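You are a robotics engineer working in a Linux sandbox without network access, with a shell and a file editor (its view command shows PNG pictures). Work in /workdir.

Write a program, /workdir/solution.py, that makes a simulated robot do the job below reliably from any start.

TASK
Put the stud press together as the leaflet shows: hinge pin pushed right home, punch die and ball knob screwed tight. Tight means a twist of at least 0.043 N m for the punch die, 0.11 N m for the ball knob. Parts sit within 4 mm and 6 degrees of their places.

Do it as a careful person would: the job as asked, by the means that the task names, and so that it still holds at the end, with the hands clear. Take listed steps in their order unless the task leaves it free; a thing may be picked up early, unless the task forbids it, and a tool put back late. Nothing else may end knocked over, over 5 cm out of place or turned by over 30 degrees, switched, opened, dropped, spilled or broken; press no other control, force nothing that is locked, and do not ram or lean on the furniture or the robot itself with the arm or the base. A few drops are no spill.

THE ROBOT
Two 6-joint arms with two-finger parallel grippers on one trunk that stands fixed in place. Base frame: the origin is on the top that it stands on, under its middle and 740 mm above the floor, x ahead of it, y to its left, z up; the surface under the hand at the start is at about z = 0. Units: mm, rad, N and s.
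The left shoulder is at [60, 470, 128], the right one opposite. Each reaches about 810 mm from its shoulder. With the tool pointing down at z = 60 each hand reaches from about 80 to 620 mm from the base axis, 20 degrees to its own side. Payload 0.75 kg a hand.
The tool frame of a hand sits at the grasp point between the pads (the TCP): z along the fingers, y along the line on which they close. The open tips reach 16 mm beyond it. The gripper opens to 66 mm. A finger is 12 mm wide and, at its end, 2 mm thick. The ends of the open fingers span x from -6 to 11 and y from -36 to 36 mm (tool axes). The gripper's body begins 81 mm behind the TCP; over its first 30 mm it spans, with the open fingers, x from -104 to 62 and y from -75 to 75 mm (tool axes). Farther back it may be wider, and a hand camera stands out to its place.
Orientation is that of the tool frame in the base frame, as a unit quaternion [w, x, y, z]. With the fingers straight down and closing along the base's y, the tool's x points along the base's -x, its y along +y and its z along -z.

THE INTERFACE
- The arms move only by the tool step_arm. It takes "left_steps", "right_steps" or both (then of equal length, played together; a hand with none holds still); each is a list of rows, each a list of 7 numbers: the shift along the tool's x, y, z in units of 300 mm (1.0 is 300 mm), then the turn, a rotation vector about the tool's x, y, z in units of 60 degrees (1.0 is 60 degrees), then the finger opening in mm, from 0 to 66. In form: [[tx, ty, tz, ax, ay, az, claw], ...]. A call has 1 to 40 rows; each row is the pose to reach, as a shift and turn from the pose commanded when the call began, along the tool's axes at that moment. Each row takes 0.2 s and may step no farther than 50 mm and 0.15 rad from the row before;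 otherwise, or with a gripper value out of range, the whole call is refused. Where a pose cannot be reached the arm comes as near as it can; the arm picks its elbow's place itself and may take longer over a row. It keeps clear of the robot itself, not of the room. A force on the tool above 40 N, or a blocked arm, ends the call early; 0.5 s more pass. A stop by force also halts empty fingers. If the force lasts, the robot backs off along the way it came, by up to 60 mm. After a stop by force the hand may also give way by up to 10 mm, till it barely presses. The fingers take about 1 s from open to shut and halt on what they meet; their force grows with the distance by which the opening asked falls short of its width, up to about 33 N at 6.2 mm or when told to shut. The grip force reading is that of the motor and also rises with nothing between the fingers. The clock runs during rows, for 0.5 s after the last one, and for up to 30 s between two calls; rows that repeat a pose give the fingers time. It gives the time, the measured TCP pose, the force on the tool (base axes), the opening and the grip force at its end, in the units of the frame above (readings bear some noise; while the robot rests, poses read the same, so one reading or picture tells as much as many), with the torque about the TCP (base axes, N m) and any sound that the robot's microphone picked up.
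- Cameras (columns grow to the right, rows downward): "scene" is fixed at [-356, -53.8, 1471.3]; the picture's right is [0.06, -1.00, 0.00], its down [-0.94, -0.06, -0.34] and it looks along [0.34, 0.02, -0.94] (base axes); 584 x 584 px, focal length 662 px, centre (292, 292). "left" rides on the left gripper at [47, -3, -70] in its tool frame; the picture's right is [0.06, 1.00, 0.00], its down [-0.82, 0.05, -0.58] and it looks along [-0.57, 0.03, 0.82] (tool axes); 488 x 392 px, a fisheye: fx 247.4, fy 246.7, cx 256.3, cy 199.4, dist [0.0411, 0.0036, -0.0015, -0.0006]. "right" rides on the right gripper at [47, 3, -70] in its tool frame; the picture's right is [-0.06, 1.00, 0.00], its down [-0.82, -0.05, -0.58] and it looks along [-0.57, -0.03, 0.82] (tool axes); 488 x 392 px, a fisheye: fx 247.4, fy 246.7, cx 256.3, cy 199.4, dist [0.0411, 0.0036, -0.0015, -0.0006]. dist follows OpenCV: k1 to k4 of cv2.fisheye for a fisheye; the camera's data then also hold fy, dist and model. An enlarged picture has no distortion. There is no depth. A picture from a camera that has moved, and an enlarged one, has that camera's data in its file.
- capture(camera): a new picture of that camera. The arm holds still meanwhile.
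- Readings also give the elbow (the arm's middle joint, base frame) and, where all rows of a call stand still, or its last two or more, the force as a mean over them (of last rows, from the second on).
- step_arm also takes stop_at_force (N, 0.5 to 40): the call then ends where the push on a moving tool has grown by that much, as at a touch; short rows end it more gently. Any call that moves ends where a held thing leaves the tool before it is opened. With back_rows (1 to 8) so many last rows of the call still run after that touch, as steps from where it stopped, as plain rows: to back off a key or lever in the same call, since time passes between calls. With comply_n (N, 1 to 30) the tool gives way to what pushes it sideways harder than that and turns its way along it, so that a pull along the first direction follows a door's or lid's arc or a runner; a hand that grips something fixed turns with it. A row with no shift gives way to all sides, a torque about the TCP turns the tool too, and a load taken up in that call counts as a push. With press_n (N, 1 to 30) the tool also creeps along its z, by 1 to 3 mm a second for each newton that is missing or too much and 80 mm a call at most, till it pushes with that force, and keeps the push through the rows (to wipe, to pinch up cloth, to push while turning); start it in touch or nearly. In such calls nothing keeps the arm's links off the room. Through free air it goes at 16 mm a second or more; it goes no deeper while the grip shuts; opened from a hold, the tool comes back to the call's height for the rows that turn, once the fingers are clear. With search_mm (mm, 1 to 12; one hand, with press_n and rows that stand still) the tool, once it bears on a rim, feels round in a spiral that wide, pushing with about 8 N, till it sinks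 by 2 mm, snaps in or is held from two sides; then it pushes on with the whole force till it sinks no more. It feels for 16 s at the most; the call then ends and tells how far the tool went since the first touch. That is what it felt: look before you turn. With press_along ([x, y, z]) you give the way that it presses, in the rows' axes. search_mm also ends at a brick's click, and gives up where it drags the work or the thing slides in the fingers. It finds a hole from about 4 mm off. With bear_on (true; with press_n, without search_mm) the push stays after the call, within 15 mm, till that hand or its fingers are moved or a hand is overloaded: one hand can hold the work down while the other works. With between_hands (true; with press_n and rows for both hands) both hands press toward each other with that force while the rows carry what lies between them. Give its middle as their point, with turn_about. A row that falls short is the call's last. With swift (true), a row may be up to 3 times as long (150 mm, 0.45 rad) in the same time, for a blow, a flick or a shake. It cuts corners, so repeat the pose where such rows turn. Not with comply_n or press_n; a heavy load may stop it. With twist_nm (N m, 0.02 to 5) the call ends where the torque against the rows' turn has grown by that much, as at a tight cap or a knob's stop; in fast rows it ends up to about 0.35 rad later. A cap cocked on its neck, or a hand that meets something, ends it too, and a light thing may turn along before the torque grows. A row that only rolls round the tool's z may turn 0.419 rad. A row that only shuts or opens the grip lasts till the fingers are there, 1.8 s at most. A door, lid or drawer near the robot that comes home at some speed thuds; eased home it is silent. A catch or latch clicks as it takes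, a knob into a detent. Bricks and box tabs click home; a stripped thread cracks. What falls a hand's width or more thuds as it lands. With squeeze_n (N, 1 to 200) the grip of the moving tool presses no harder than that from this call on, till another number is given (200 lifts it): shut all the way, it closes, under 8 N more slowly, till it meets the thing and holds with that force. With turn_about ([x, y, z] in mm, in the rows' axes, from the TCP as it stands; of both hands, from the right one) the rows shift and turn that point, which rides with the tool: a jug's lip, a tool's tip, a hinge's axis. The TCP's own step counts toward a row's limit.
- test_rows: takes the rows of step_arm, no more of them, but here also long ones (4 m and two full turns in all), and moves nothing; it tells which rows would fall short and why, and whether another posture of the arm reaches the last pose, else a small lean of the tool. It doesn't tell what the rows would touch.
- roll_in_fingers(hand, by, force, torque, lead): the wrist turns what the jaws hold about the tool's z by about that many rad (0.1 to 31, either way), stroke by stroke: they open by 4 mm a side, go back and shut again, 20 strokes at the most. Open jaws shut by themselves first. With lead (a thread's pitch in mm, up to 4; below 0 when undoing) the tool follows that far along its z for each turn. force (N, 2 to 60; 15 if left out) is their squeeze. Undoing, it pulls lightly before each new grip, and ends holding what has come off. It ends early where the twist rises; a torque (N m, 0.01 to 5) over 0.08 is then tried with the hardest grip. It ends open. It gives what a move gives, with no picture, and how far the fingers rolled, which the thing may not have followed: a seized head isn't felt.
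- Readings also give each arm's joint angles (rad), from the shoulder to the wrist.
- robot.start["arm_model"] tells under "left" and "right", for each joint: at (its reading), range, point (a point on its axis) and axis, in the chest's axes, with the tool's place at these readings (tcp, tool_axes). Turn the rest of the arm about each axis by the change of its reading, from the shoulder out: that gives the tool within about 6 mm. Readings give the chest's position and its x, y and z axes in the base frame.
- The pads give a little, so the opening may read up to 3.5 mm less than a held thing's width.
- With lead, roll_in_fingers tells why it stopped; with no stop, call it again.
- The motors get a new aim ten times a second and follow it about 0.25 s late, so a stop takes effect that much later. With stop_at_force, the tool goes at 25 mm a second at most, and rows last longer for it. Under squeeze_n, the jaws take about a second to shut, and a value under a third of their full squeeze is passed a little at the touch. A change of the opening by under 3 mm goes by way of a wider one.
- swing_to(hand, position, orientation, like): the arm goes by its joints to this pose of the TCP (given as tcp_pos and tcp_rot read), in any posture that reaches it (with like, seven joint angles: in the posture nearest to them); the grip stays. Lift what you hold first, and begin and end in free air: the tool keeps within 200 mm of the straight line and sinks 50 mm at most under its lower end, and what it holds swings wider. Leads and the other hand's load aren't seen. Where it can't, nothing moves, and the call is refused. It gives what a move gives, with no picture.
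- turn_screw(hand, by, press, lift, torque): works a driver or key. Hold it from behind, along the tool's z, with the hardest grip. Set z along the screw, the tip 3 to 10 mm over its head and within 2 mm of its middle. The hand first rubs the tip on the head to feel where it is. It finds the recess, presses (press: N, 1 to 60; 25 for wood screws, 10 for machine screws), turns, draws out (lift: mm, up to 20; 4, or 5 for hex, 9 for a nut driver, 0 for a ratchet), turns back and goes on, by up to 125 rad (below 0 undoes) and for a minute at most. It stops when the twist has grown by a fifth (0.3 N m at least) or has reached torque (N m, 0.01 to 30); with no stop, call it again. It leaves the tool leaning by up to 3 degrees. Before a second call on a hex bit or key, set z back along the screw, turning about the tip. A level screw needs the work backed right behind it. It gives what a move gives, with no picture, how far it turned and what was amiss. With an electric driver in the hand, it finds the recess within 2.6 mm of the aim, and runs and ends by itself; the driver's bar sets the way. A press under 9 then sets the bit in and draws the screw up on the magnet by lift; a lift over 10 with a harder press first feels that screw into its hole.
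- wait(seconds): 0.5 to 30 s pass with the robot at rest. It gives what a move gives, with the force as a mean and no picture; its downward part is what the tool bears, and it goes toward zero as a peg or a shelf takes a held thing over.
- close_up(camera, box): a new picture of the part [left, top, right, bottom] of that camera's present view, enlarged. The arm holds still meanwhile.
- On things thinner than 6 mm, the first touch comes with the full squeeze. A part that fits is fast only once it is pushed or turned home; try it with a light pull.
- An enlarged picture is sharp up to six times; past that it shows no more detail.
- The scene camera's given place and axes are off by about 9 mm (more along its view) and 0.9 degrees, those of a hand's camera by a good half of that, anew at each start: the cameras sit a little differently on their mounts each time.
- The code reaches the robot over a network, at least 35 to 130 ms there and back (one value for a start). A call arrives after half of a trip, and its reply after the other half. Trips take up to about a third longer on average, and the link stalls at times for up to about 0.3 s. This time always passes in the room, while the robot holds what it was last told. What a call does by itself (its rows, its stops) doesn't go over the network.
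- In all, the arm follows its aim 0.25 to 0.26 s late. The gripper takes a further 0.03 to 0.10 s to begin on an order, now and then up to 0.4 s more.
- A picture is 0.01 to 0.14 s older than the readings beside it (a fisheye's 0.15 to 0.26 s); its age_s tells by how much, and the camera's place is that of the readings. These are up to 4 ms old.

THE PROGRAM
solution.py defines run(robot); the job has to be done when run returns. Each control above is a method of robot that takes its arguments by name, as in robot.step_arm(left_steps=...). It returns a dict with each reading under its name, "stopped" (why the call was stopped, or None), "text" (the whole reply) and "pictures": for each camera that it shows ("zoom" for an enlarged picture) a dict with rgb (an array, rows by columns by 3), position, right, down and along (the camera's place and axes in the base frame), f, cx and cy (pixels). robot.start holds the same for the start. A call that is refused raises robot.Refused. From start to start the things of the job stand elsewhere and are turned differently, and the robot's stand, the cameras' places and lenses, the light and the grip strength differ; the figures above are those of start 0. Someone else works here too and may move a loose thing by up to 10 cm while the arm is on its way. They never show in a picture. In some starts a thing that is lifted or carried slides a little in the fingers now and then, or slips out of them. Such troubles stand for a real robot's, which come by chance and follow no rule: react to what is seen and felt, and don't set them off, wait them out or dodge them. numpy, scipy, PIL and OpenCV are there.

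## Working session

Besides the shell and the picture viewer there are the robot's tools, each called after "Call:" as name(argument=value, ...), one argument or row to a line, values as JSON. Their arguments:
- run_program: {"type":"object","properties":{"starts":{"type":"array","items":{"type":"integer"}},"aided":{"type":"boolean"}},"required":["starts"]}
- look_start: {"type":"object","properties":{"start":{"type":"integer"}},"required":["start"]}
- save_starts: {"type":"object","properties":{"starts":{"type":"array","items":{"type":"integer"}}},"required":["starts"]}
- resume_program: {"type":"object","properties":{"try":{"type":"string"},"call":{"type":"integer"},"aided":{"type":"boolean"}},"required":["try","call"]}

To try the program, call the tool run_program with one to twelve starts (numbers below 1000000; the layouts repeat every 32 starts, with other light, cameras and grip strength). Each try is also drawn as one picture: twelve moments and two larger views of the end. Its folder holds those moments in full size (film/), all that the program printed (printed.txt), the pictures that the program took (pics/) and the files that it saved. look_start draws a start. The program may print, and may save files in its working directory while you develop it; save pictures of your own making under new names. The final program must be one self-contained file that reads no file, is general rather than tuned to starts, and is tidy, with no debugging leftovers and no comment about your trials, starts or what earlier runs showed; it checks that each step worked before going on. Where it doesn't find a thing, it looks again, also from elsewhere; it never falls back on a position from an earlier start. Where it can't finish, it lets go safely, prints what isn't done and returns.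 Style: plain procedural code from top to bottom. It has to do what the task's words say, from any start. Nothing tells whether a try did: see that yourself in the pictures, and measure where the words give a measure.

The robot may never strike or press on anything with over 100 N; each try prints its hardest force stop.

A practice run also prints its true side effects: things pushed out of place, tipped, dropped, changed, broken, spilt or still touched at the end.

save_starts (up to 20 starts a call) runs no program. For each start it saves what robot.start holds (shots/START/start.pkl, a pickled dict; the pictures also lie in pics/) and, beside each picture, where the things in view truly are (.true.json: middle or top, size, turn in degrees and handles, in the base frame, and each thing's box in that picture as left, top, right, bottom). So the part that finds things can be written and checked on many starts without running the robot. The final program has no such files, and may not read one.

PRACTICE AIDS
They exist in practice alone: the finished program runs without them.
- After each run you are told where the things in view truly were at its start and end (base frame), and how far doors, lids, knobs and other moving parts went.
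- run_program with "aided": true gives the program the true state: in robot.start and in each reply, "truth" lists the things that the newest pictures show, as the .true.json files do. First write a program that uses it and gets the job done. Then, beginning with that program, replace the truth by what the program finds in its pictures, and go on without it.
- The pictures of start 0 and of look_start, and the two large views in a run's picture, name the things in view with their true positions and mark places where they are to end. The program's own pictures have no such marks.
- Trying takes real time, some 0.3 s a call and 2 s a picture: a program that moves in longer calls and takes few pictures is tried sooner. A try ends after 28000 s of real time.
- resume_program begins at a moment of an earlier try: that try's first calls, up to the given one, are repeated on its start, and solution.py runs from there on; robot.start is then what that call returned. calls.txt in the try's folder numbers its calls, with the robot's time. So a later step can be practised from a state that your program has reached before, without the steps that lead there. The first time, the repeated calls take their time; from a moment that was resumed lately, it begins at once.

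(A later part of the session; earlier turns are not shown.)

```bash
cd /workdir && cat src/l_steps.py
```

```text
# ---------------------------------------------------------------- putting the parts in

# Where a tip is tried, in turn, round the spot at which the hole seems to be: along the fingers, and across them.
DITHER = [(0, 0), (0, 0), (1, 0), (-1, 0), (0, 0.7), (0, -0.7), (2, 0), (-2, 0), (1, 1), (-1, -1), (1, -1), (-1, 1)]
PIN_DITHER = [(0, 0), (2, 0), (-2, 0), (0, 0), (3.6, 0), (-3.6, 0), (1, 1), (-1, -1), (1, -1), (-1, 1),
              (2.6, 1), (-2.6, -1), (2.6, -1), (-2.6, 1), (0, 0)]

# The sides, in the frame's axes, from which the knob is watched onto its stud.
KNOB_SIDES = unit([(-0.2, 0.95, 0.25), (-0.5, 0.1, 0.85)])


def tool_for(hand, place, gap=0.0):
    """The tool pose that has the held round part at its place, drawn back along its axis by the gap."""
    T = aimed(place[:3, 2], held_pose(hand)[:3, 0], place[:3, 3])
    return T @ shift(0, 0, gap) @ inv(arms[hand].grip)


def gap_left(hand):
    """How far the held part still has to go."""
    return off_place(arms[hand].held, held_pose(hand))[1]


def bring(hand, gap):
    """Carries the held part to a gap before its place, spun so that the hand has room for the rest of the way.

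    With the knob, the wrist arrives wound back, ready to screw.
    """
    arm = arms[hand]
    tools, cost = rate_place(hand, arm.held, arm.grip, arm.width, (gap, *PARTS[arm.held].gaps))
    if arm.held == "knob":
        cost += 5 * np.abs(rough_joints(hand, tools[:, 0])[:, 5] + 2.4)
    arm.way_out = tools[go_to_best(hand, tools[:, 0], cost), 0]


def hover(hand, place, gap, within=0.5):
    """Holds the round part a gap before its place, right on the axis."""
    settle(hand, tool_for(hand, place, gap), within, 5, 1 - 0.7 * np.abs(place[:3, 2]), arms[hand].grip)


def post_watch(hand, mouth, elevations):
    """Puts the other hand's camera where it sees the held part go in at the mouth, across this hand's line of sight."""
    points = mouth + np.outer([2, 6, 12, 20], place_of(arms[hand].held)[:3, 2])
    go_and_see(other(hand), points, (130, 190), elevations, [arms[hand].held], [dict(hand=hand, q=arms[hand].q)], 80)


def watch_knob(side):
    """Puts the left hand's camera where it sees the stud from this side."""
    points = apply(place_of("knob"), np.outer([-30, -12, -4, 4, 12], EZ))
    go_and_see("left", points, (140, 200), (5, 70), ["knob", "lever"], side=world["frame"][:3, :3] @ side)


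def pictures_of(hand, sight):
    """Enlarged pictures of the ball `sight`, from the cameras that show best how the held part goes in."""
    if arms[hand].held != "knob":
        return [zoom(side, *sight) for side in ([hand] if arms[hand].held == "pin" else HANDS)]
    first = zoom("left", *sight)
    watch_knob(KNOB_SIDES[np.argmin(KNOB_SIDES @ ((camera_pose(first)[:3, 3] - sight[0]) @ world["frame"][:3, :3]))])
    return [first, zoom("left", *sight)]


def line_up(hand, gap, sight):
    """Holds the round part a gap before its place, as the cameras see it. Returns the place to aim at.

    While the ram is above the spring, it is aimed at the spring's middle.
    """
    arm = arms[hand]
    for _ in range(3):
        views = pictures_of(hand, sight)
        anchors, place = gauge(hand, views), place_of(arm.held)
        if arm.held == "ram" and gap > 85:
            place[:2, 3] = follow_spring(views, anchors)
        miss = offset(held_pose(hand), tool_for(hand, place, gap) @ arm.grip)
        hover(hand, place, gap)
        if norm(np.cross(miss[:3], place[:3, 2])) < 2.5 and norm(miss[3:]) < 0.04:
            break
    return place


def follow_spring(views, anchors):
    """Where the spring's middle stands now."""
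    doubt = np.diag([3, 3, 0.3, 0.003, 0.003, 0.01]) ** 2
    world["spring"], share = home_in("spring", views, [world["spring"]], grid(5, 0.8), doubt, *anchors)
    if share < 0.3 or off_place("spring", world["spring"])[0] > 7:
        forget("spring")
        raise Setback("the spring has left its place")
    return world["spring"][:2, 3]


def gap_seen(hand, sight):
    """How far the held part still has to go, as the cameras see it, where the thing that it goes on may give way."""
    arm = arms[hand]
    grips = arm.grip, arm.sure_grip
    gauge(hand, pictures_of(hand, sight))
    gap = gap_left(hand)
    arm.grip, arm.sure_grip = grips
    return gap


def probe(hand, place, mouth, depths):
    """Pushes the held part's tip in by each of the depths in turn. Tells whether it followed."""
    for depth in depths:
        slide(hand, tool_for(hand, place, mouth - depth), 2)
        if gap_left(hand) > mouth - 2.2 - (depth - depths[0]):
            return False
    return True


def thread_in(hand, mouth, depths, sight):
    """Gets the held part's tip into the hole that it meets at the gap `mouth`, trying until it goes in."""
    name = arms[hand].held
    for x, y in PIN_DITHER if name == "pin" else DITHER:
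        place = line_up(hand, mouth + 4, sight)
        if x or y:
            sideways = aimed(place[:3, 2], tool_pose(hand)[:3, 2])[:3, :2]
            place = moved(place, *sideways @ (x, y))
            hover(hand, place, mouth + 4)
        if probe(hand, place, mouth, depths) and (name != "knob" or gap_seen(hand, sight) < mouth - 1.8):
            return
        slide(hand, moved(tool_pose(hand), *(mouth + 5 - gap_left(hand)) * place[:3, 2]), 2.5, lean=True)
    raise Setback(f"the {name} does not go in")


def feed(hand, gaps):
    """Moves the held part on along its axis, and makes sure that it follows."""
    for gap in gaps:
        slide(hand, tool_for(hand, place_of(arms[hand].held), gap), 2.5)
        if gap_left(hand) > gap + 5:
            raise Setback(f"the {arms[hand].held} sticks")


def confirm(name, short=2.5):
    """Looks whether a part that was let go sits at its place."""
    locate(name)
    if not in_place(name, short):
        raise Setback(f"the {name} does not sit right")


def free_roll(hand):
    """How far the wrist can roll on before its range ends or the hand would meet the leaflet."""
    arm = arms[hand]
    angles = np.linspace(min(1.0, 2.7 - arm.q[5]), 2.7 - arm.q[5], 40)
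    gaps = clearance(hand, arm.q + np.outer(angles, np.eye(6)[5]), placed(MODELS["leaflet"]["solids"], world["leaflet"]))
    return angles[np.argmax(np.append(gaps[1:] < 4, True))]


def screw_home(hand, start, squeeze, twist, lead, plenty):
    """Turns what is between the fingers clockwise, stroke by stroke from the tool pose `start`, until it is tight.

    It is tight when it has twice met the twist at once, or when it has been given more turn (`plenty`, in rad)
    than its thread can take and drags between the pads. The hand follows by `lead` mm a turn.
    """
    arm, firm, drags = arms[hand], 0, []
    holding, arm.held, arm.way_out = arm.held, None, back(start, 40)
    for _ in range(60):
        if not holding:
            roll(hand, rough_joints(hand, start)[5] - arm.q[5])
            settle(hand, start, 1.0, 3)
            set_fingers(hand, 0, lean=True, squeeze_n=squeeze)
        if arm.gap < arm.wide - 24:
            raise Setback("there is nothing to turn between the fingers")
        before, holding = arm.q[5], False
        met = "torque" in (roll(hand, free_roll(hand), 0.1, twist_nm=twist)["stopped"] or "")
        turned = arm.q[5] - before
        drags.append(abs(arm.torque @ tool_pose(hand)[:3, 2]))
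        open_up(hand)
        firm, plenty = (firm + (turned < 0.9)) * met, plenty - turned
        if firm >= 2 or plenty < (0 if np.mean(drags[-3:]) > np.mean(drags[:3]) + 0.055 else -20):
            return
        start = back(start, -lead * turned / (2 * np.pi))
    raise Setback("the thread does not come tight")


def fit_cup():
    hand, mouth = fetch("cup"), apply(world["frame"], ANVIL_TOP * EZ)
    bring(hand, 24)
    post_watch(hand, mouth, (5, 35))
    thread_in(hand, 15, [6], (mouth + 8 * EZ, 38))
    feed(hand, (4, -0.5))
    let_go(hand)
    confirm("cup")


def fit_spring():
    hand, mouth = fetch("spring"), place_of("spring")[:3, 3]
    bring(hand, 18)
    post_watch(hand, mouth, (35, 55))
    line_up(hand, 6, (mouth + 12 * EZ, 40))
    slide(hand, tool_for(hand, place_of("spring"), -1.5), 2.5)
    let_go(hand)
    confirm("spring")


def fit_ram():
    hand, seat = fetch("ram"), place_of("spring")[:3, 3]
    bring(hand, 108)
    post_watch(hand, seat + 30 * EZ, (28, 48))
    thread_in(hand, 87.7, [4.5, 9], (seat + 44 * EZ, 50))
    slide(hand, moved(tool_pose(hand), z=68 - gap_left(hand)), 2)
    slide(hand, tool_for(hand, place_of("ram"), 64), 2)
    thread_in(hand, 57.7, [4.5, 9], (seat + 20 * EZ, 50))
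    feed(hand, (40, 28, 15, 1))
    let_go(hand)
    note_frame(world["frame"])
    confirm("ram")


def ram_lift(hand):
    """How far the ram stands above its place, as the hand over it sees it."""
    T = place_of("ram")
    view = zoom(hand, apply(T, (0, 0, 80)), 45)
    doubt = np.diag([0.5, 0.5, 4, 0.004, 0.004, 0.03]) ** 2
    seen, _ = home_in("ram", [view], [T], np.outer(np.arange(-2, 13, 0.8), EZ), doubt, *anchored([view], "frame"))
    return seen[2, 3] - T[2, 3]


def fit_punch():
    """One hand holds the punch die up into the ram; the other turns the ram down onto it."""
    place, engaged = place_of("punch"), in_place("punch", 6)
    if engaged:
        hand = PARTS["punch"].hand
        take(hand, "punch", *stage("punch"))
    else:
        hand = fetch("punch")
        bring(hand, 16)
        post_watch(hand, place[:3, 3] - 8.5 * EZ, (5, 35))
        line_up(hand, 13, (place[:3, 3] - 14 * EZ, 38))
    turner = other(hand)
    tools = world["ram"] @ SPINS @ back(across(92, 0), 6)
    leaning = turn(unit(np.cross(tools[0, :3, 3] - SHOULDER[turner], EZ)), 10 * DEG)
    leaning = pose(leaning[:3, :3] @ tools[:, :3, :3], tools[:, :3, 3])
    cost = rate_poses(turner, approach(leaning), surroundings(turner, ["ram"]), 40, want=8, need=0.5)
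    best = np.argmin(cost + np.abs(rough_joints(turner, tools)[:, 5]))
    tool = last_look(turner, "ram", leaning[best], 40)[1] @ inv(world["ram"]) @ tools[best]
    if not engaged:
        slide(hand, tool_for(hand, place, 4), 2)
        hover(hand, place, 4)
        for radius in (1.2, 2, 2.8, 3.6, None):
            if ram_lift(turner) < 2.5:
                break
            if radius is None:
                raise Setback("the punch does not go in")
            circle(hand, tool_for(hand, place, 4), EZ, radius)
    slide(hand, moved(tool_pose(hand), z=gap_left(hand) + 1), 2)
    arms[turner].wide, arms[turner].way_out = 40, tool_pose(turner)
    reach_in(turner, moved(tool, z=2))
    arms[hand].held, arms[hand].way_out = None, back(tool_pose(hand), 40)
    world["punch"] = place
    start = moved(tool, z=2) @ turn(EZ, -2.6 - arms[turner].q[5])
    screw_home(turner, start, 200, 0.12, 0, 30)
    withdraw(turner)
    let_go(hand)
    park(turner)
    refind_frame(hand, world["frame"])
    confirm("punch", 1.2)


def watch_lever(side, elevations):
    """A picture from the left hand, from this side, of the held lever's eye and of the hinge."""
    hinge = apply(world["frame"], HINGE)
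    if side is not None:
        points = apply(world["frame"], HINGE + [[0, 0, 15], [0, 0, 25], [20, 0, 25], [-14, 0, 8]])
        go_and_see("left", points, (140, 200), elevations, ["lever"], side=world["frame"][:3, :3] @ side)
    return zoom("left", [hinge + 10 * EZ, apply(held_pose("right"), (85, 0, 0))], 30)


def slot_lever(hand, place):
    """Gets the held lever's eye down between the cheeks, dipping it by a turn of the wrist."""
    arm = arms[hand]
    bring(hand, 50)
    slide(hand, moved(place, z=28) @ inv(arm.grip), 8)
    settle(hand, moved(place, z=27) @ inv(arm.grip), 1.5, 3, pivot=arm.grip)
    for count, aside in enumerate((0, 0, 0.4, 0, -0.4, 0.8, 0, -0.8, 1.2, 0, -1.2, 0.4)):
        sides = [(None, None)] if count % 3 else [(EY, (5, 35)), ((-0.8, 0, 0.6), (20, 60))]
        gauge(hand, [watch_lever(*side) for side in sides])
        above = moved(place @ shift(0, 0, aside), z=27) @ inv(arm.grip)
        settle(hand, above, 0.3, 6, 0.15 + 0.85 * np.abs(place[:3, 2]), arm.grip)
        tool = tool_pose(hand)
        dip = -12.5 / np.cross(tool[:3, 2], (held_pose(hand) - tool)[:3, 3])[2]
        roll(hand, dip, 0.03)
        if held_pose(hand)[2, 3] < place[2, 3] + 18.5 and abs(arm.torque @ tool[:3, 2]) < 0.3:
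            slide(hand, moved(place, z=1) @ inv(arm.grip), 2, pivot=arm.grip)
            if gap_left(hand) < 6:
                return
            slide(hand, above, 3, lean=True, pivot=arm.grip)
        else:
            roll(hand, -dip, 0.05)
    raise Setback("the lever does not go between the cheeks")


def work_pin_in(hand):
    """Pushes the held pin on, too lightly to tip the frame, and twists it to and fro so that it does not bind."""
    place, beat, goal = place_of("pin"), np.arange(1, 33), arms[hand].goal
    twists = place @ turn(EZ, 0.14 * np.sin(beat * np.pi / 4)) @ inv(place)
    aims = [pushing(hand, tool, -4 * place[:3, 2], tool[:3, 3]) for tool in twists @ tool_for(hand, place, gap_left(hand) - 2)]
    drive(hand, goal + (aims - goal) * np.minimum(beat / 4, 1)[:, None], lean=True)


def run_pin_through(holder, pinner, place):
    """Works the pin through the lever's eye and the far cheek. Where it stalls, the eye is led round in a circle."""
    for radius in (1.5, 1.5, 1.5, 2.5, 2.5, 3.5, 3.5, 4.5, 2.5, 2.5):
        gap = gap_left(pinner)
        if gap > 5:
            work_pin_in(pinner)
        if gap < 12:
            return
        if gap_left(pinner) > gap - 2:
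            circle(holder, place @ inv(arms[holder].grip), place[:3, 2], radius)
    raise Setback("the pin does not go through the lever")


def fit_lever():
    """One hand holds the lever between the cheeks; the other runs the hinge pin through them."""
    locate("pin")
    pin_tool, pin_grasp = stage("pin")
    holder, pinner = fetch("lever"), PARTS["pin"].hand
    place, hinge = place_of("lever") @ turn(EZ, 2 * DEG), apply(world["frame"], HINGE)
    slot_lever(holder, place)
    take(pinner, "pin", pin_tool, pin_grasp)
    lift(pinner)
    for side in (EY, None, None):
        gauge(holder, [watch_lever(side, (0, 25))])
        miss = norm((held_pose(holder) - place)[:3, 3] @ place[:3, :2])
        settle(holder, place @ inv(arms[holder].grip), 0.6, 5, pivot=arms[holder].grip)
        if miss < 1.5:
            break
    bring(pinner, 55)
    thread_in(pinner, 38.6, [9], (hinge + np.outer([-8, 78], place_of("pin")[:3, 2]), 20))
    run_pin_through(holder, pinner, place)
    let_go(pinner)
    let_go(holder)
    confirm("lever")


def fit_pin():
    """Pushes the hinge pin right home with the shut fingertips."""
    hand, place = PARTS["pin"].hand, place_of("pin")
    for push in (8, 10, 12):
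        if not in_place("pin", 26):
            break
        tools = (place @ shift(0, 0, 56.2) @ SPINS[:, None] @ across(0, [0, 15, -15]) @ shift(0, 0, -16)).reshape(-1, 4, 4)
        ways = np.stack([moved(tools, *gap * place[:3, 2]) for gap in (35, 0)], 1)
        cost = rate_poses(hand, ways, surroundings(hand, ["pin"]), 0, want=10, need=0)
        arms[hand].way_out, tool = ways[go_to_best(hand, ways[:, 0], cost, opening=0)]
        near = moved(tool, *(off_place("pin", world["pin"])[1] + 6) * place[:3, 2])
        slide(hand, near, 6)
        settle(hand, near, 1.0, 3)
        slide(hand, moved(tool, *-push * place[:3, 2]), 2)
        withdraw(hand)
        world["pin"] = place
        locate("pin")
        if in_place("pin", 1.0):
            return
    raise Setback("the pin is not home")


def show_hole(hand):
    """Shows the held knob to the other hand's camera and notes where its hole is. Tells how far that is off the tool's axis."""
    arm, watcher = arms[hand], other(hand)
    poses = aimed(unit((0.2, 1, 0.35)), -EZ, (300, -130, 340)) @ SPINS
    go_to_best(hand, poses, rate_poses(hand, poses[:, None], surroundings(hand), load=load_of(hand)))
    T = held_pose(hand)
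    go_and_see(watcher, [T[:3, 3] + 16 * tool_pose(hand)[:3, 2]], (130, 170), (5, 40), ["knob"], side=tool_pose(hand)[:3, 2])
    view = zoom(watcher, T[:3, 3], 32)
    shifts = grid(10, 1, facing(camera_pose(view), T[:3, 3]))
    seen, _ = home_in("knob", [view], [T], shifts, np.diag([4, 4, 4, 0.002, 0.002, 0.002]) ** 2, slack=0.1)
    hole = find_hole(view, seen[:3, 3], tool_pose(hand)[:3, 1])
    hole = tool_pose(hand)[:3, 1] if hole is None else hole
    arm.grip = arm.sure_grip = inv(tool_pose(hand)) @ aimed(-hole, T[:3, 0], T[:3, 3])
    return angle_between(hole, tool_pose(hand)[:3, 2])


def knob_stroke(hand, point):
    """The tool pose, at this point and along the stud, from which a long stroke starts with the fingers level."""
    tools = aimed(-place_of("knob")[:3, 2], np.array([EZ, -EZ]), point)
    wrist = rough_joints(hand, tools)[:, 5]
    return tools[np.argmin(np.where(wrist > -2.9, wrist, np.inf))]


def reach_for_knob(hand):
    """Puts the open fingers round the knob on its stud. Returns the tool pose."""
    park(other(hand))
    tool, _ = last_look(hand, "knob", knob_stroke(hand, apply(world["knob"], 3 * EZ)), 46)
    arms[hand].wide, arms[hand].way_out = 46, back(tool, 45)
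    reach_in(hand, tool)
    return tool


def swing_straight(hand):
    """Swings the lever by its knob, about the hinge, into the frame's middle plane."""
    hinge = world["frame"] @ shift(*HINGE)
    swing = hinge @ turn(EZ, -azimuth((inv(hinge) @ place_of("knob"))[:3, 3])) @ inv(hinge)
    slide(hand, swing @ tool_pose(hand, arms[hand].goal), 1.5, lean=True, rest=1)
    note_frame(world["frame"])


def fit_knob():
    hand = PARTS["knob"].hand
    if in_place("knob", 10):
        start = reach_for_knob(hand)
    else:
        fetch("knob")
        if show_hole(hand) > 9 * DEG:
            raise Setback("the knob's hole points aside")
        bring(hand, 40)
        slide(hand, tool_for(hand, place_of("knob"), 21), 5)
        watch_knob(KNOB_SIDES[0])
        thread_in(hand, 11.3, [8], (apply(place_of("knob"), -2 * EZ), 45))
        swing_straight(hand)
        arms[hand].wide, world["knob"] = 46, place_of("knob")
        start = knob_stroke(hand, tool_for(hand, world["knob"], 6.5)[:3, 3])
    screw_home(hand, start, PARTS["knob"].squeeze, 0.14, 1.0, 56)
    withdraw(hand)
    confirm("knob", 3)


def lever_sway(hand):
    """Notes how the lever stands, and tells how far its knob is beside the frame's middle plane."""
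    place = place_of("lever")
    park(other(hand))
    views, axes = two_views(hand, "lever", place, 25, (30, 80)), np.kron(np.eye(2), place[:3, :3])
    doubt = axes @ np.diag([0.5, 0.5, 0.5, 0.005, 0.03, 0.002]) ** 2 @ axes.T
    T, share = home_in("lever", views, place @ SWAYS, grid(4, 1.3, place, range(-3, 4)), doubt, *anchored(views, "frame", 0.01))
    if share < 0.4:
        raise Setback("the lever cannot be made out")
    world["lever"] = T
    world["knob"] = place_of("knob")
    return abs((inv(world["frame"]) @ world["knob"])[1, 3])


def straighten_lever():
    """Sees to it that the lever is left in the middle of its play."""
    hand = PARTS["knob"].hand
    for limit in (2, 2.2, 2.5, 3):
        if lever_sway(hand) < limit:
            return
        reach_for_knob(hand)
        set_fingers(hand, 0, squeeze_n=PARTS["knob"].squeeze)
        swing_straight(hand)
        let_go(hand)
    raise Setback("the lever does not stand straight")


# ---------------------------------------------------------------- the job

STEPS = {"cup": fit_cup, "spring": fit_spring, "ram": fit_ram, "punch": fit_punch, "lever": fit_lever, "pin": fit_pin,
         "knob": fit_knob}
SIDES = {"left": (["die tray", "cup", "spring", "ram", "punch", "pin"], (150, 230, 0)),
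         "right": (["lever tray", "lever", "knob"], (130, -210, 0))}


def look_round():
    """Finds the frame, learns the arms' errors from it, and finds all the other things."""
    if "leaflet" not in world:
        park("right")
        find_frame("left")
        for hand in HANDS:
            study_frame(hand, 6)
            park(hand)
        find_leaflet()
    for hand, (names, centre) in SIDES.items():
        names = [name for name in names if name not in world and (name not in mislaid or "tray" in name)]
        if names:
            seek(hand, names, np.array(centre))


def assemble():
    """Does whatever is left of the job."""
    look_round()
    if not mounted:
        set_frame()
    for name, step in STEPS.items():
        if name not in mounted:
            locate(name)
            if name in ("punch", "pin", "knob") or not in_place(name):
                step()
            mounted.append(name)
            note_frame(world["frame"])
    straighten_lever()
    # Screwing the knob on works the pin loose.
    mounted.remove("pin")
    locate("pin")
    fit_pin()
    mounted.append("pin")


def run(robot):
    link.robot = robot
    take_readings(robot.start)
    for hand in HANDS:
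        as_view(hand, robot.start["pictures"][hand])
    finish(robot)


def finish(robot):
    for attempt in range(16):
        try:
            if attempt:
                clear_hands()
                if "leaflet" in world:
                    refind_frame("left", world["frame"])
            assemble()
            clear_hands()
            print("The stud press is put together.")
            return
        except (Setback, robot.Refused) as trouble:
            print("Setback:", trouble)
    try:
        clear_hands()
    except (Setback, robot.Refused) as trouble:
        print("Setback:", trouble)
    print("Not done:", ", ".join(name for name in STEPS if name not in mounted) or "the last checks")
```

```bash
cd /workdir && cat src/a_math.py src/b_arm.py src/e_things.py
```

```text
"""Puts the stud press together: cup die, spring, ram, punch die, lever, hinge pin, ball knob.

Lengths are in mm, angles in rad, poses are 4 x 4 matrices in the base frame.
"""
from contextlib import suppress
from types import SimpleNamespace

import cv2
import numpy as np
from scipy.spatial.transform import Rotation

HANDS = ("left", "right")
EX, EY, EZ = np.eye(3)
DEG = np.pi / 180


# ---------------------------------------------------------------- poses

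def unit(v):
    v = np.asarray(v, float)
    return v / np.maximum(np.linalg.norm(v, axis=-1, keepdims=True), 1e-12)


def norm(v):
    return np.linalg.norm(v, axis=-1)


def wrap(angle):
    return (angle + np.pi) % (2 * np.pi) - np.pi


def heading(angle):
    return np.stack([np.cos(angle), np.sin(angle), 0 * np.asarray(angle, float)], -1)


def azimuth(v):
    return np.arctan2(v[..., 1], v[..., 0])


def rotation(vector):
    return cv2.Rodrigues(np.array(vector, float))[0]


def rotvec(R):
    return Rotation.from_matrix(R[..., :3, :3]).as_rotvec()


def pose(R=np.eye(3), p=(0, 0, 0)):
    T = np.zeros(np.broadcast_shapes(np.shape(R)[:-2], np.shape(p)[:-1]) + (4, 4))
    T[..., :3, :3], T[..., :3, 3], T[..., 3, 3] = R, p, 1
    return T


def shift(x, y, z):
    return pose(p=np.stack(np.broadcast_arrays(x, y, z), -1))


def turn(axis, angle):
    """The turn, or an array of turns, about a unit axis through the origin."""
    K, angle = np.cross(np.eye(3), axis), np.asarray(angle, float)[..., None, None]
    return pose(np.eye(3) + np.sin(angle) * K + (1 - np.cos(angle)) * (K @ K))


SPINS = turn(EZ, np.arange(0, 360, 10) * DEG)


def standing(x, y, z=0.0, yaw=0.0):
    return shift(x, y, z) @ turn(EZ, yaw)


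def aimed(z, x, p=(0, 0, 0)):
    """The pose at p with this z axis, and its x axis as near to x as can be."""
    z = unit(z)
    y = unit(np.cross(z, x))
    return pose(np.stack(np.broadcast_arrays(np.cross(y, z), y, z), -1), p)


def inv(T):
    R = np.swapaxes(T[..., :3, :3], -1, -2)
    return pose(R, -(R @ T[..., :3, 3:])[..., 0])


def apply(T, points):
    """The points, given in the axes of T (or of each T), in the outer axes."""
    moved = np.asarray(points, float) @ np.swapaxes(T[..., :3, :3], -1, -2)
    return moved + (T[..., None, :3, 3] if T.ndim > 2 and np.ndim(points) > 1 else T[..., :3, 3])


def nudge(T, d):
    """T shifted by d[:3] and turned by d[3:] about its own origin, in the outer axes."""
    return pose(rotation(d[3:]) @ T[:3, :3], T[:3, 3] + d[:3])


def offset(A, B):
    """The nudge that takes pose A to pose B."""
    return np.concatenate([B[..., :3, 3] - A[..., :3, 3], rotvec(B @ inv(A))], -1)


def between(A, B, share):
    return nudge(A, offset(A, B) * share)


def angle_between(a, b):
    return np.arccos(np.clip(np.dot(unit(a), unit(b)), -1, 1))


def carry(arm):
    """Maps a nudge at one point to the nudge of a point that lies this far from it."""
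    M = np.eye(6)
    M[:3, 3:] = np.cross(np.eye(3), arm).T
    return M


# ---------------------------------------------------------------- the arms and their errors

SHOULDER = {"left": np.array([60.0, 470.0, 128.0]), "right": np.array([60.0, -470.0, 128.0])}
JOINT_SIGN = {"left": np.array([-1, 1, 1, -1, 1, -1.0]), "right": np.ones(6)}
UPPER_ARM, FOREARM, HAND_LENGTH, CRANK = 305.9, 299.9, 199.8, 0.1961
JOINT_LOW = np.array([-2.4, -1.7, 0.55, -2.95, 0.2, -2.95])
JOINT_HIGH = np.array([2.4, 1.15, 2.95, 2.95, 2.12, 2.95])
STIFFNESS = np.array([65.0, 265.0, 227.0, 32.0, 55.0, 10.4])  # N m / rad

# From shoulder to TCP: (turns or slides, axis, joint, fixed value, how far off it may be).
CHAIN = [(0, 0, None, 0, 1.0), (0, 1, None, 0, 1.0), (0, 2, None, 0, 1.0),
         (1, 0, None, 0, 0.003), (1, 1, None, 0, 0.003), (1, 2, 0, 0, 0.03),
         (1, 0, None, 0, 0.002), (1, 1, 1, CRANK, 0.02), (0, 2, None, UPPER_ARM, 1.0),
         (1, 0, None, 0, 0.002), (1, 1, 2, -CRANK, 0.02), (0, 2, None, FOREARM, 1.0),
         (1, 2, 3, 0, 0.05), (1, 0, None, 0, 0.002), (1, 1, 4, 0, 0.04),
         (1, 0, None, 0, 0.002), (1, 2, 5, 0, 0.05), (0, 2, None, HAND_LENGTH, 0.3)]
JOINT_LINKS = [i for i, link in enumerate(CHAIN) if link[2] is not None]
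MOUNT_DOUBT = [5.0] * 3 + [0.008] * 3
ARM_DOUBT = np.array([link[4] for link in CHAIN] + MOUNT_DOUBT)


def chain_pose(hand, q, errors):
    """The TCP at motor angles q, and its nudge for a unit of each error."""
    R, p = np.eye(3), SHOULDER[hand]
    axes, points = [], []
    for (turns, axis, joint, value, _), error in zip(CHAIN, errors):
        value = value + error + (0 if joint is None else q[joint])
        axes.append(R[:, axis])
        points.append(p)
        if turns:
            R = R @ rotation(np.eye(3)[axis] * value)
        else:
            p = p + R[:, axis] * value
    axes = np.array(axes)
    turning = np.array([[link[0]] for link in CHAIN])
    moves = np.where(turning, np.cross(axes, p - np.array(points)), axes)
    return pose(R, p), np.hstack([moves, axes * turning]).T


def arm_points(hand, q):
    """Elbow, wrist and TCP pose of the ideal arm, for one posture or an array of them."""
    q = np.moveaxis(q, -1, 0)
    T = turn(EZ, q[0])
    elbow = SHOULDER[hand] + (T @ turn(EY, q[1] + CRANK))[..., :3, 2] * UPPER_ARM
    T = T @ turn(EY, q[1] + q[2])
    wrist = elbow + T[..., :3, 2] * FOREARM
    T = T @ turn(EZ, q[3]) @ turn(EY, q[4]) @ turn(EZ, q[5])
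    return elbow, wrist, pose(T[..., :3, :3], wrist + T[..., :3, 2] * HAND_LENGTH)


def ideal_pose(hand, q):
    return arm_points(hand, q)[2]


def ideal_joints(hand, T):
    """The ideal arm's angles for T, with the elbow up; a straight arm where T is too far."""
    d = T[..., :3, 3] - HAND_LENGTH * T[..., :3, 2] - SHOULDER[hand]
    far = np.clip(norm(d), 30, UPPER_ARM + FOREARM - 0.01)
    rise = np.arctan2(norm(d[..., :2]), d[..., 2])
    upper = rise - np.arccos((UPPER_ARM ** 2 + far ** 2 - FOREARM ** 2) / (2 * UPPER_ARM * far))
    fore = rise + np.arccos((FOREARM ** 2 + far ** 2 - UPPER_ARM ** 2) / (2 * FOREARM * far))
    M = turn(EY, -fore) @ turn(EZ, -azimuth(d)) @ T
    return np.stack([azimuth(d), upper - CRANK, fore - upper + CRANK,
                     np.arctan2(M[..., 1, 2], M[..., 0, 2]), np.arccos(np.clip(M[..., 2, 2], -1, 1)),
                     np.arctan2(M[..., 2, 1], -M[..., 2, 0])], -1)


def joint_room(hand, q):
    """How far each posture is from the ends of the joints' ranges and from above the shoulder."""
    wrist = arm_points(hand, q)[1] - SHOULDER[hand]
    out = np.sum(wrist * heading(q[..., 0]), -1)
    return np.minimum(np.minimum(q - JOINT_LOW, JOINT_HIGH - q).min(-1), (out - 110) / 300)


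arms = {hand: SimpleNamespace(errors=np.zeros(len(ARM_DOUBT)), play=np.zeros(6), drag=np.full(6, 0.9),
                              opening=66.0, wide=0, held=None, way_out=None, greens=[]) for hand in HANDS}


def tool_pose(hand, q=None):
    """Where the TCP truly is, by what is known of the arm's errors."""
    return chain_pose(hand, arms[hand].q if q is None else q, arms[hand].errors)[0]


def rough_joints(hand, T):
    """Motor angles for T, or an array of poses, to about a millimetre."""
    return ideal_joints(hand, T) - arms[hand].errors[JOINT_LINKS]


def exact_joints(hand, T):
    q = rough_joints(hand, T)
    for _ in range(2):
        reached, rates = chain_pose(hand, q, arms[hand].errors)
        q = q + np.clip(np.linalg.lstsq(rates[:, JOINT_LINKS], offset(reached, T), rcond=1e-6)[0], -0.1, 0.1)
    return q


def motor_angles(hand, reply):
    """The motor angles that agree best with the rounded readings of joints and TCP."""
    q = np.delete(reply[hand + "_joint angles"], 2) * JOINT_SIGN[hand]
    read = pose(Rotation.from_quat(np.roll(reply[hand + "_tcp_rot"], -1)).as_matrix(), reply[hand + "_tcp_pos"])
    reached, rates = chain_pose(hand, q, np.zeros(len(CHAIN)))
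    weight = 1 / np.array([0.1] * 3 + [6e-4] * 3 + [3e-4] * 6)
    A, b = np.vstack([rates[:, JOINT_LINKS], np.eye(6)]), np.append(offset(reached, read), np.zeros(6))
    return q + np.linalg.lstsq(A * weight[:, None], b * weight, rcond=None)[0]


# ---------------------------------------------------------------- the things and the room

# The frame's axes: x to its front, y to its left, z up the ram's axis from the table.
SIDEWAYS = aimed(-EY, EX)
ANVIL_TOP, HEAD_BOTTOM, HEAD_TOP = 35.1, 99.9, 149.7
HINGE = np.array([-53.6, 0.0, 198.3])
FRAME_MIDDLE = shift(-35, 0, 0)
CHEEK = [(-38, 148), arc(HINGE[0], HINGE[2], 12.9, 3, 177, 15), (-69.4, 148)]
FRAME = [prism([arc(37, 34, 18, 0, 90, 15), arc(-107, 34, 18, 90, 180, 15), arc(-107, -34, 18, 180, 270, 15),
                arc(37, -34, 18, 270, 360, 15)], 1.8, 15.4, bevel=2),
         prism([(-119.2, 12), (-48.9, 12), (-72, 35.8), (-74, 43.8), arc(-58, 92.1, 16, 180, 100, 20), (-16.3, 114),
                (-16.3, 149.4), arc(-81, 119.4, 30, 90, 175, 17)], -15.1, 15.1, SIDEWAYS, 1),
         rod(18.8, HEAD_BOTTOM, HEAD_TOP, bevel=0.6),
         prism(CHEEK, 5.4, 15.3, SIDEWAYS, 0.5), prism(CHEEK, -15.3, -5.4, SIDEWAYS, 0.5)]
FRAME_OUTLINE = shape(FRAME, 4, tint=blue)
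FRAME_HOLES = [(5.4, shift(0, 0, ANVIL_TOP)), (8.4, shift(0, 0, HEAD_TOP)), (8.4, aimed(-EZ, EX, HEAD_BOTTOM * EZ))]
FRAME_HOLES += [(4.1, aimed(side * EY, EX, HINGE + side * 15.3 * EY)) for side in (-1, 1)]

# A round part's z is its axis, with the end that is low or goes in first at 0; the knob's 0 is its middle.
# Its `colours` each reach up to a height on that axis.
# The lever's origin is its eye; its x points to the bend and its y to the side to which it bends.
STUD = aimed(heading(30 * DEG), EZ, (186.3, 62.7, 0))
LEVER = [arc(0, 0, 10.1, 90, 270, 15), (80.8, -10), (189.8, 56.6), (182.8, 68.8), (75.1, 10)]


def tray(x, y):
    """The floor and the rim of a tray with these half sizes."""
    rims = [((-x, -y), (4.5 - x, y)), ((x - 4.5, -y), (x, y)), ((-x, -y), (x, 4.5 - y)), ((-x, y - 4.5), (x, y))]
    return [block((-x, -y, 0), (x, y, 6))] + [block((*a, 0), (*b, 11)) for a, b in rims]


MODELS = {
    "frame": shape(FRAME + [rod(17.8, 15, ANVIL_TOP)], 2.5, FRAME_HOLES, inner=True),
    "cup": shape([rod(5, 0, 18, bevel=1.2), rod(11, 15, 28.8, bevel=0.8)], 1.5, inner=True, colours=[(brass, 99)]),
    "spring": shape([rod(11.1, 0, 30, bevel=1.2)], 1.5, [(8.8, shift(0, 0, 28.8)), (8.8, aimed(-EZ, EX, 1.2 * EZ))],
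                    colours=[(grey, 99)]),
    "ram": shape([rod(8, 0, 88.5, bevel=0.8), rod(13.6, 87.7, 95.8, bevel=0.6)], 2, inner=True, colours=[(grey, 99)]),
    "punch": shape([rod(2.95, 1.2, 10, bevel=0.3), rod(2.1, 0.5, 2), rod(7.55, 9, 28.2, bevel=0.2), rod(5.8, 20, 30.2)], 1.2,
                   inner=True, colours=[(brass, 99)]),
    "pin": shape([rod(3.9, 0, 41, bevel=2), rod(7.85, 38.6, 56.2, bevel=0.6)], 1.5, inner=True,
                 colours=[(shiny, 38), (dark, 99)]),
    "knob": shape([rod(16.6, -16.6, 16.6, bevel=16.59), rod(13, -10, 10), rod(8, -14, 14)], 1.5,
                  [(4.4, aimed(-EZ, EX, -14.4 * EZ))], ball=(16.6, 14.4), colours=[(red, 99)]),
    "lever": shape([prism(LEVER, -5, 5), rod(3.85, -1, 12, STUD, 1, 30)], 1.5,
                   [(4.2, shift(0, 0, 5)), (4.2, aimed(-EZ, EX, -5 * EZ))], inner=True, colours=[(grey, 99)]),
    "die tray": shape(tray(112.5, 80) + [block((-40, -60, 6), (80, 60, 46)), block((-95, -20, 6), (-65, 20, 14)),
                                        rod(7.5, 46, 58, shift(-15, -35, 0), 0.8)], 5,
                      [(8.4, shift(55, 35, 46)), (4.4, shift(55, -35, 46)), (7.9, shift(-80, 0, 14))], inner=True),
    "lever tray": shape(tray(140, 95) + [block((x - 5, -62, 6), (x + 5, 62, 18)) for x in (-50, 80)]
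                        + [rod(3, 6, 18, shift(-92, 55, 0))], 6, inner=True),
    "leaflet": shape([prism([(0, 0), (193, 0), (147, 267), (140, 267)], -210, 210, SIDEWAYS)], 5,
                     tint=white),
}

TABLE = [block((-900, -1200, -300), (1200, 1200, 0))]
ROOM = [block((-900, 600, 0), (1200, 1200, 1500)), block((660, -1200, 0), (1200, 1200, 1500)),
        rod(48, 0, 130), rod(38, 0, 1500), block((-120, -34, 0), (0, 34, 1500))]
ROOM += [rod(radius, 0, height, standing(*SHOULDER[hand][:2])) for hand in HANDS
         for radius, height in ((112, 25), (70, 170))]

# Until they are found, these things count as filling all the room that they may take.
UNSEEN = {"frame": [block((40, -150, 0), (350, 170, 215))], "die tray": [block((-100, 0, 0), (350, 420, 105))],
          "lever tray": [block((-100, -400, 0), (350, 0, 45))],
          "leaflet": [prism([(285, 0), (600, 0), (600, 270), (430, 270)], -360, 360, SIDEWAYS)]}

# Where each part belongs, in the frame's axes and in the leaflet's order. The lever rests on the ram.
LEVER_PLACE = shift(*HINGE) @ SIDEWAYS @ turn(EZ, -1.1 * DEG)
PLACES = {"cup": shift(0, 0, ANVIL_TOP - 15), "spring": shift(0, 0, HEAD_TOP), "ram": shift(0, 0, 92),
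          "punch": aimed(-EZ, EX, 100.5 * EZ), "lever": LEVER_PLACE, "pin": aimed(EY, EX, HINGE - 23.3 * EY),
          "knob": LEVER_PLACE @ STUD @ shift(0, 0, 15)}

# The lever has play in its hinge, and may stand aside by so much.
SWAYS = turn(EY, np.array([0, -1.5, 1.5, -3, 3]) * DEG)

# The poses of the things that are known, the last poses of those that have gone, and the parts on the frame.
world, mislaid, mounted = {}, {}, []


def note_frame(T):
    """Notes the frame's pose, and with it those of the parts on it."""
    world.update({name: T @ PLACES[name] for name in mounted}, frame=T)


def place_of(name):
    """Where a part belongs. The knob's place swings with the lever."""
    if name == "knob" and "lever" in mounted:
        return world["lever"] @ inv(LEVER_PLACE) @ PLACES[name]
    return world["frame"] @ PLACES[name]


def forget(name):
    """Notes that a thing is no longer where it was."""
    if name in world:
        mislaid[name] = world.pop(name)
    if name in mounted:
        mounted.remove(name)


def obstacles(skip=(), unseen=True):
    """The solids of the room and of the things on the table."""
    solids = ROOM + TABLE * ("table" not in skip)
    solids += [solid for name in UNSEEN if unseen and name not in world for solid in UNSEEN[name]]
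    return solids + [solid for name, T in world.items() if name not in skip for solid in placed(MODELS[name]["solids"], T)]


# How far the middle of the fingers lies beside the TCP.
PAD_X = 2.5

# The hand's body as tapered rods in the tool's axes: two ends and two radii each.
BODY = [((-8, -62, -80), (-8, 62, -80), 15, 15), ((8, -62, -80), (8, 62, -80), 15, 15),
        ((0, -42, -108), (0, 42, -108), 27, 27), ((0, 0, -125), (0, 0, -200), 36, 42),
        ((25, 0, -89), (51, 0, -87), 7, 14), ((-42, 0, -128), (-84, 0, -122), 18, 31)]


def hand_balls(opening):
    """Balls that fill the hand, in the tool's axes: middle and radius."""
    fingers = [((PAD_X + 3.8 * x, side * (opening / 2 + 1.2), 14), (PAD_X + 17 * x, side * (opening / 2 + 17), -55), 2, 10)
               for side in (-1, 1) for x in (-1, 0, 1)]
    balls = []
    for a, b, ra, rb in BODY + fingers:
        count = int(norm(np.subtract(a, b)) / (0.6 * (ra + rb))) + 2
        balls.append(np.linspace((*a, ra), (*b, rb), count))
    return np.vstack(balls)


def finger_solids(gap):
    """The two fingers, a little enlarged, in the tool's axes."""
    return [block((-6.5 - 0.28 * up, gap / 2 - 0.5, 17 - up), (6.5 + 0.28 * up, gap / 2 + 3 + 0.4 * up, 25 - up), T)
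            for up in (8, 16, 24, 32, 40, 48, 56, 64, 72, 80) for T in standing(PAD_X, 0, 0, np.array([0, np.pi]))]


def limb_solid(a, b, radius):
    T = aimed(np.subtract(b, a), (0.3, 0.5, 0.7), a)
    return rod(radius, -0.85 * radius, norm(np.subtract(b, a)) + 0.85 * radius, T, 0.3 * radius)


def arm_solids(hand, skip=()):
    """The arm where it stands, with what it holds."""
    arm = arms[hand]
    elbow, wrist, _ = arm_points(hand, arm.q + arm.errors[JOINT_LINKS])
    solids = [limb_solid(a, b, (ra + 2 * rb) / 3) for a, b, ra, rb in BODY] + finger_solids(arm.gap)
    if arm.held and arm.held not in skip:
        solids += placed(MODELS[arm.held]["solids"], arm.grip)
    return placed(solids, tool_pose(hand)) + [limb_solid(SHOULDER[hand], elbow, 42), limb_solid(elbow, wrist, 42)]


def other(hand):
    return HANDS[1 - HANDS.index(hand)]


def surroundings(hand, skip=()):
    return obstacles(skip) + ([] if other(hand) in skip else arm_solids(other(hand), skip))


def clearance(hand, q, solids, opening=None, load=None):
    """How far the arm keeps from the solids in each posture, up to 30 mm.

    `load` is the name of a held thing and its pose in the tool's axes.
    """
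    elbow, wrist, T = arm_points(hand, np.atleast_2d(q) + arms[hand].errors[JOINT_LINKS])
    balls = hand_balls(arms[hand].opening if opening is None else opening)
    if load:
        rim = MODELS[load[0]]["edges"][:, :3]
        balls = np.vstack([balls, np.pad(apply(load[1], rim[::len(rim) // 60 + 1]), ((0, 0), (0, 1)))])
    share = np.linspace(0, 1, 8)[:, None]
    links = [elbow[:, None] + (wrist - elbow)[:, None] * share,
             elbow[:, None] + (SHOULDER[hand] - elbow)[:, None] * share[1:4]]
    points = np.concatenate([apply(T, balls[:, :3])] + links, 1)
    radii = np.append(balls[:, 3], [42.0] * 11)
    gaps = np.zeros(points.shape[:2])
    for group, far in ((radii <= 10, 40), (radii > 10, 72)):
        gaps[:, group] = distance_to(solids, points[:, group].reshape(-1, 3), far).reshape(len(T), -1)
    return np.minimum((gaps - radii).min(1), 30)
```

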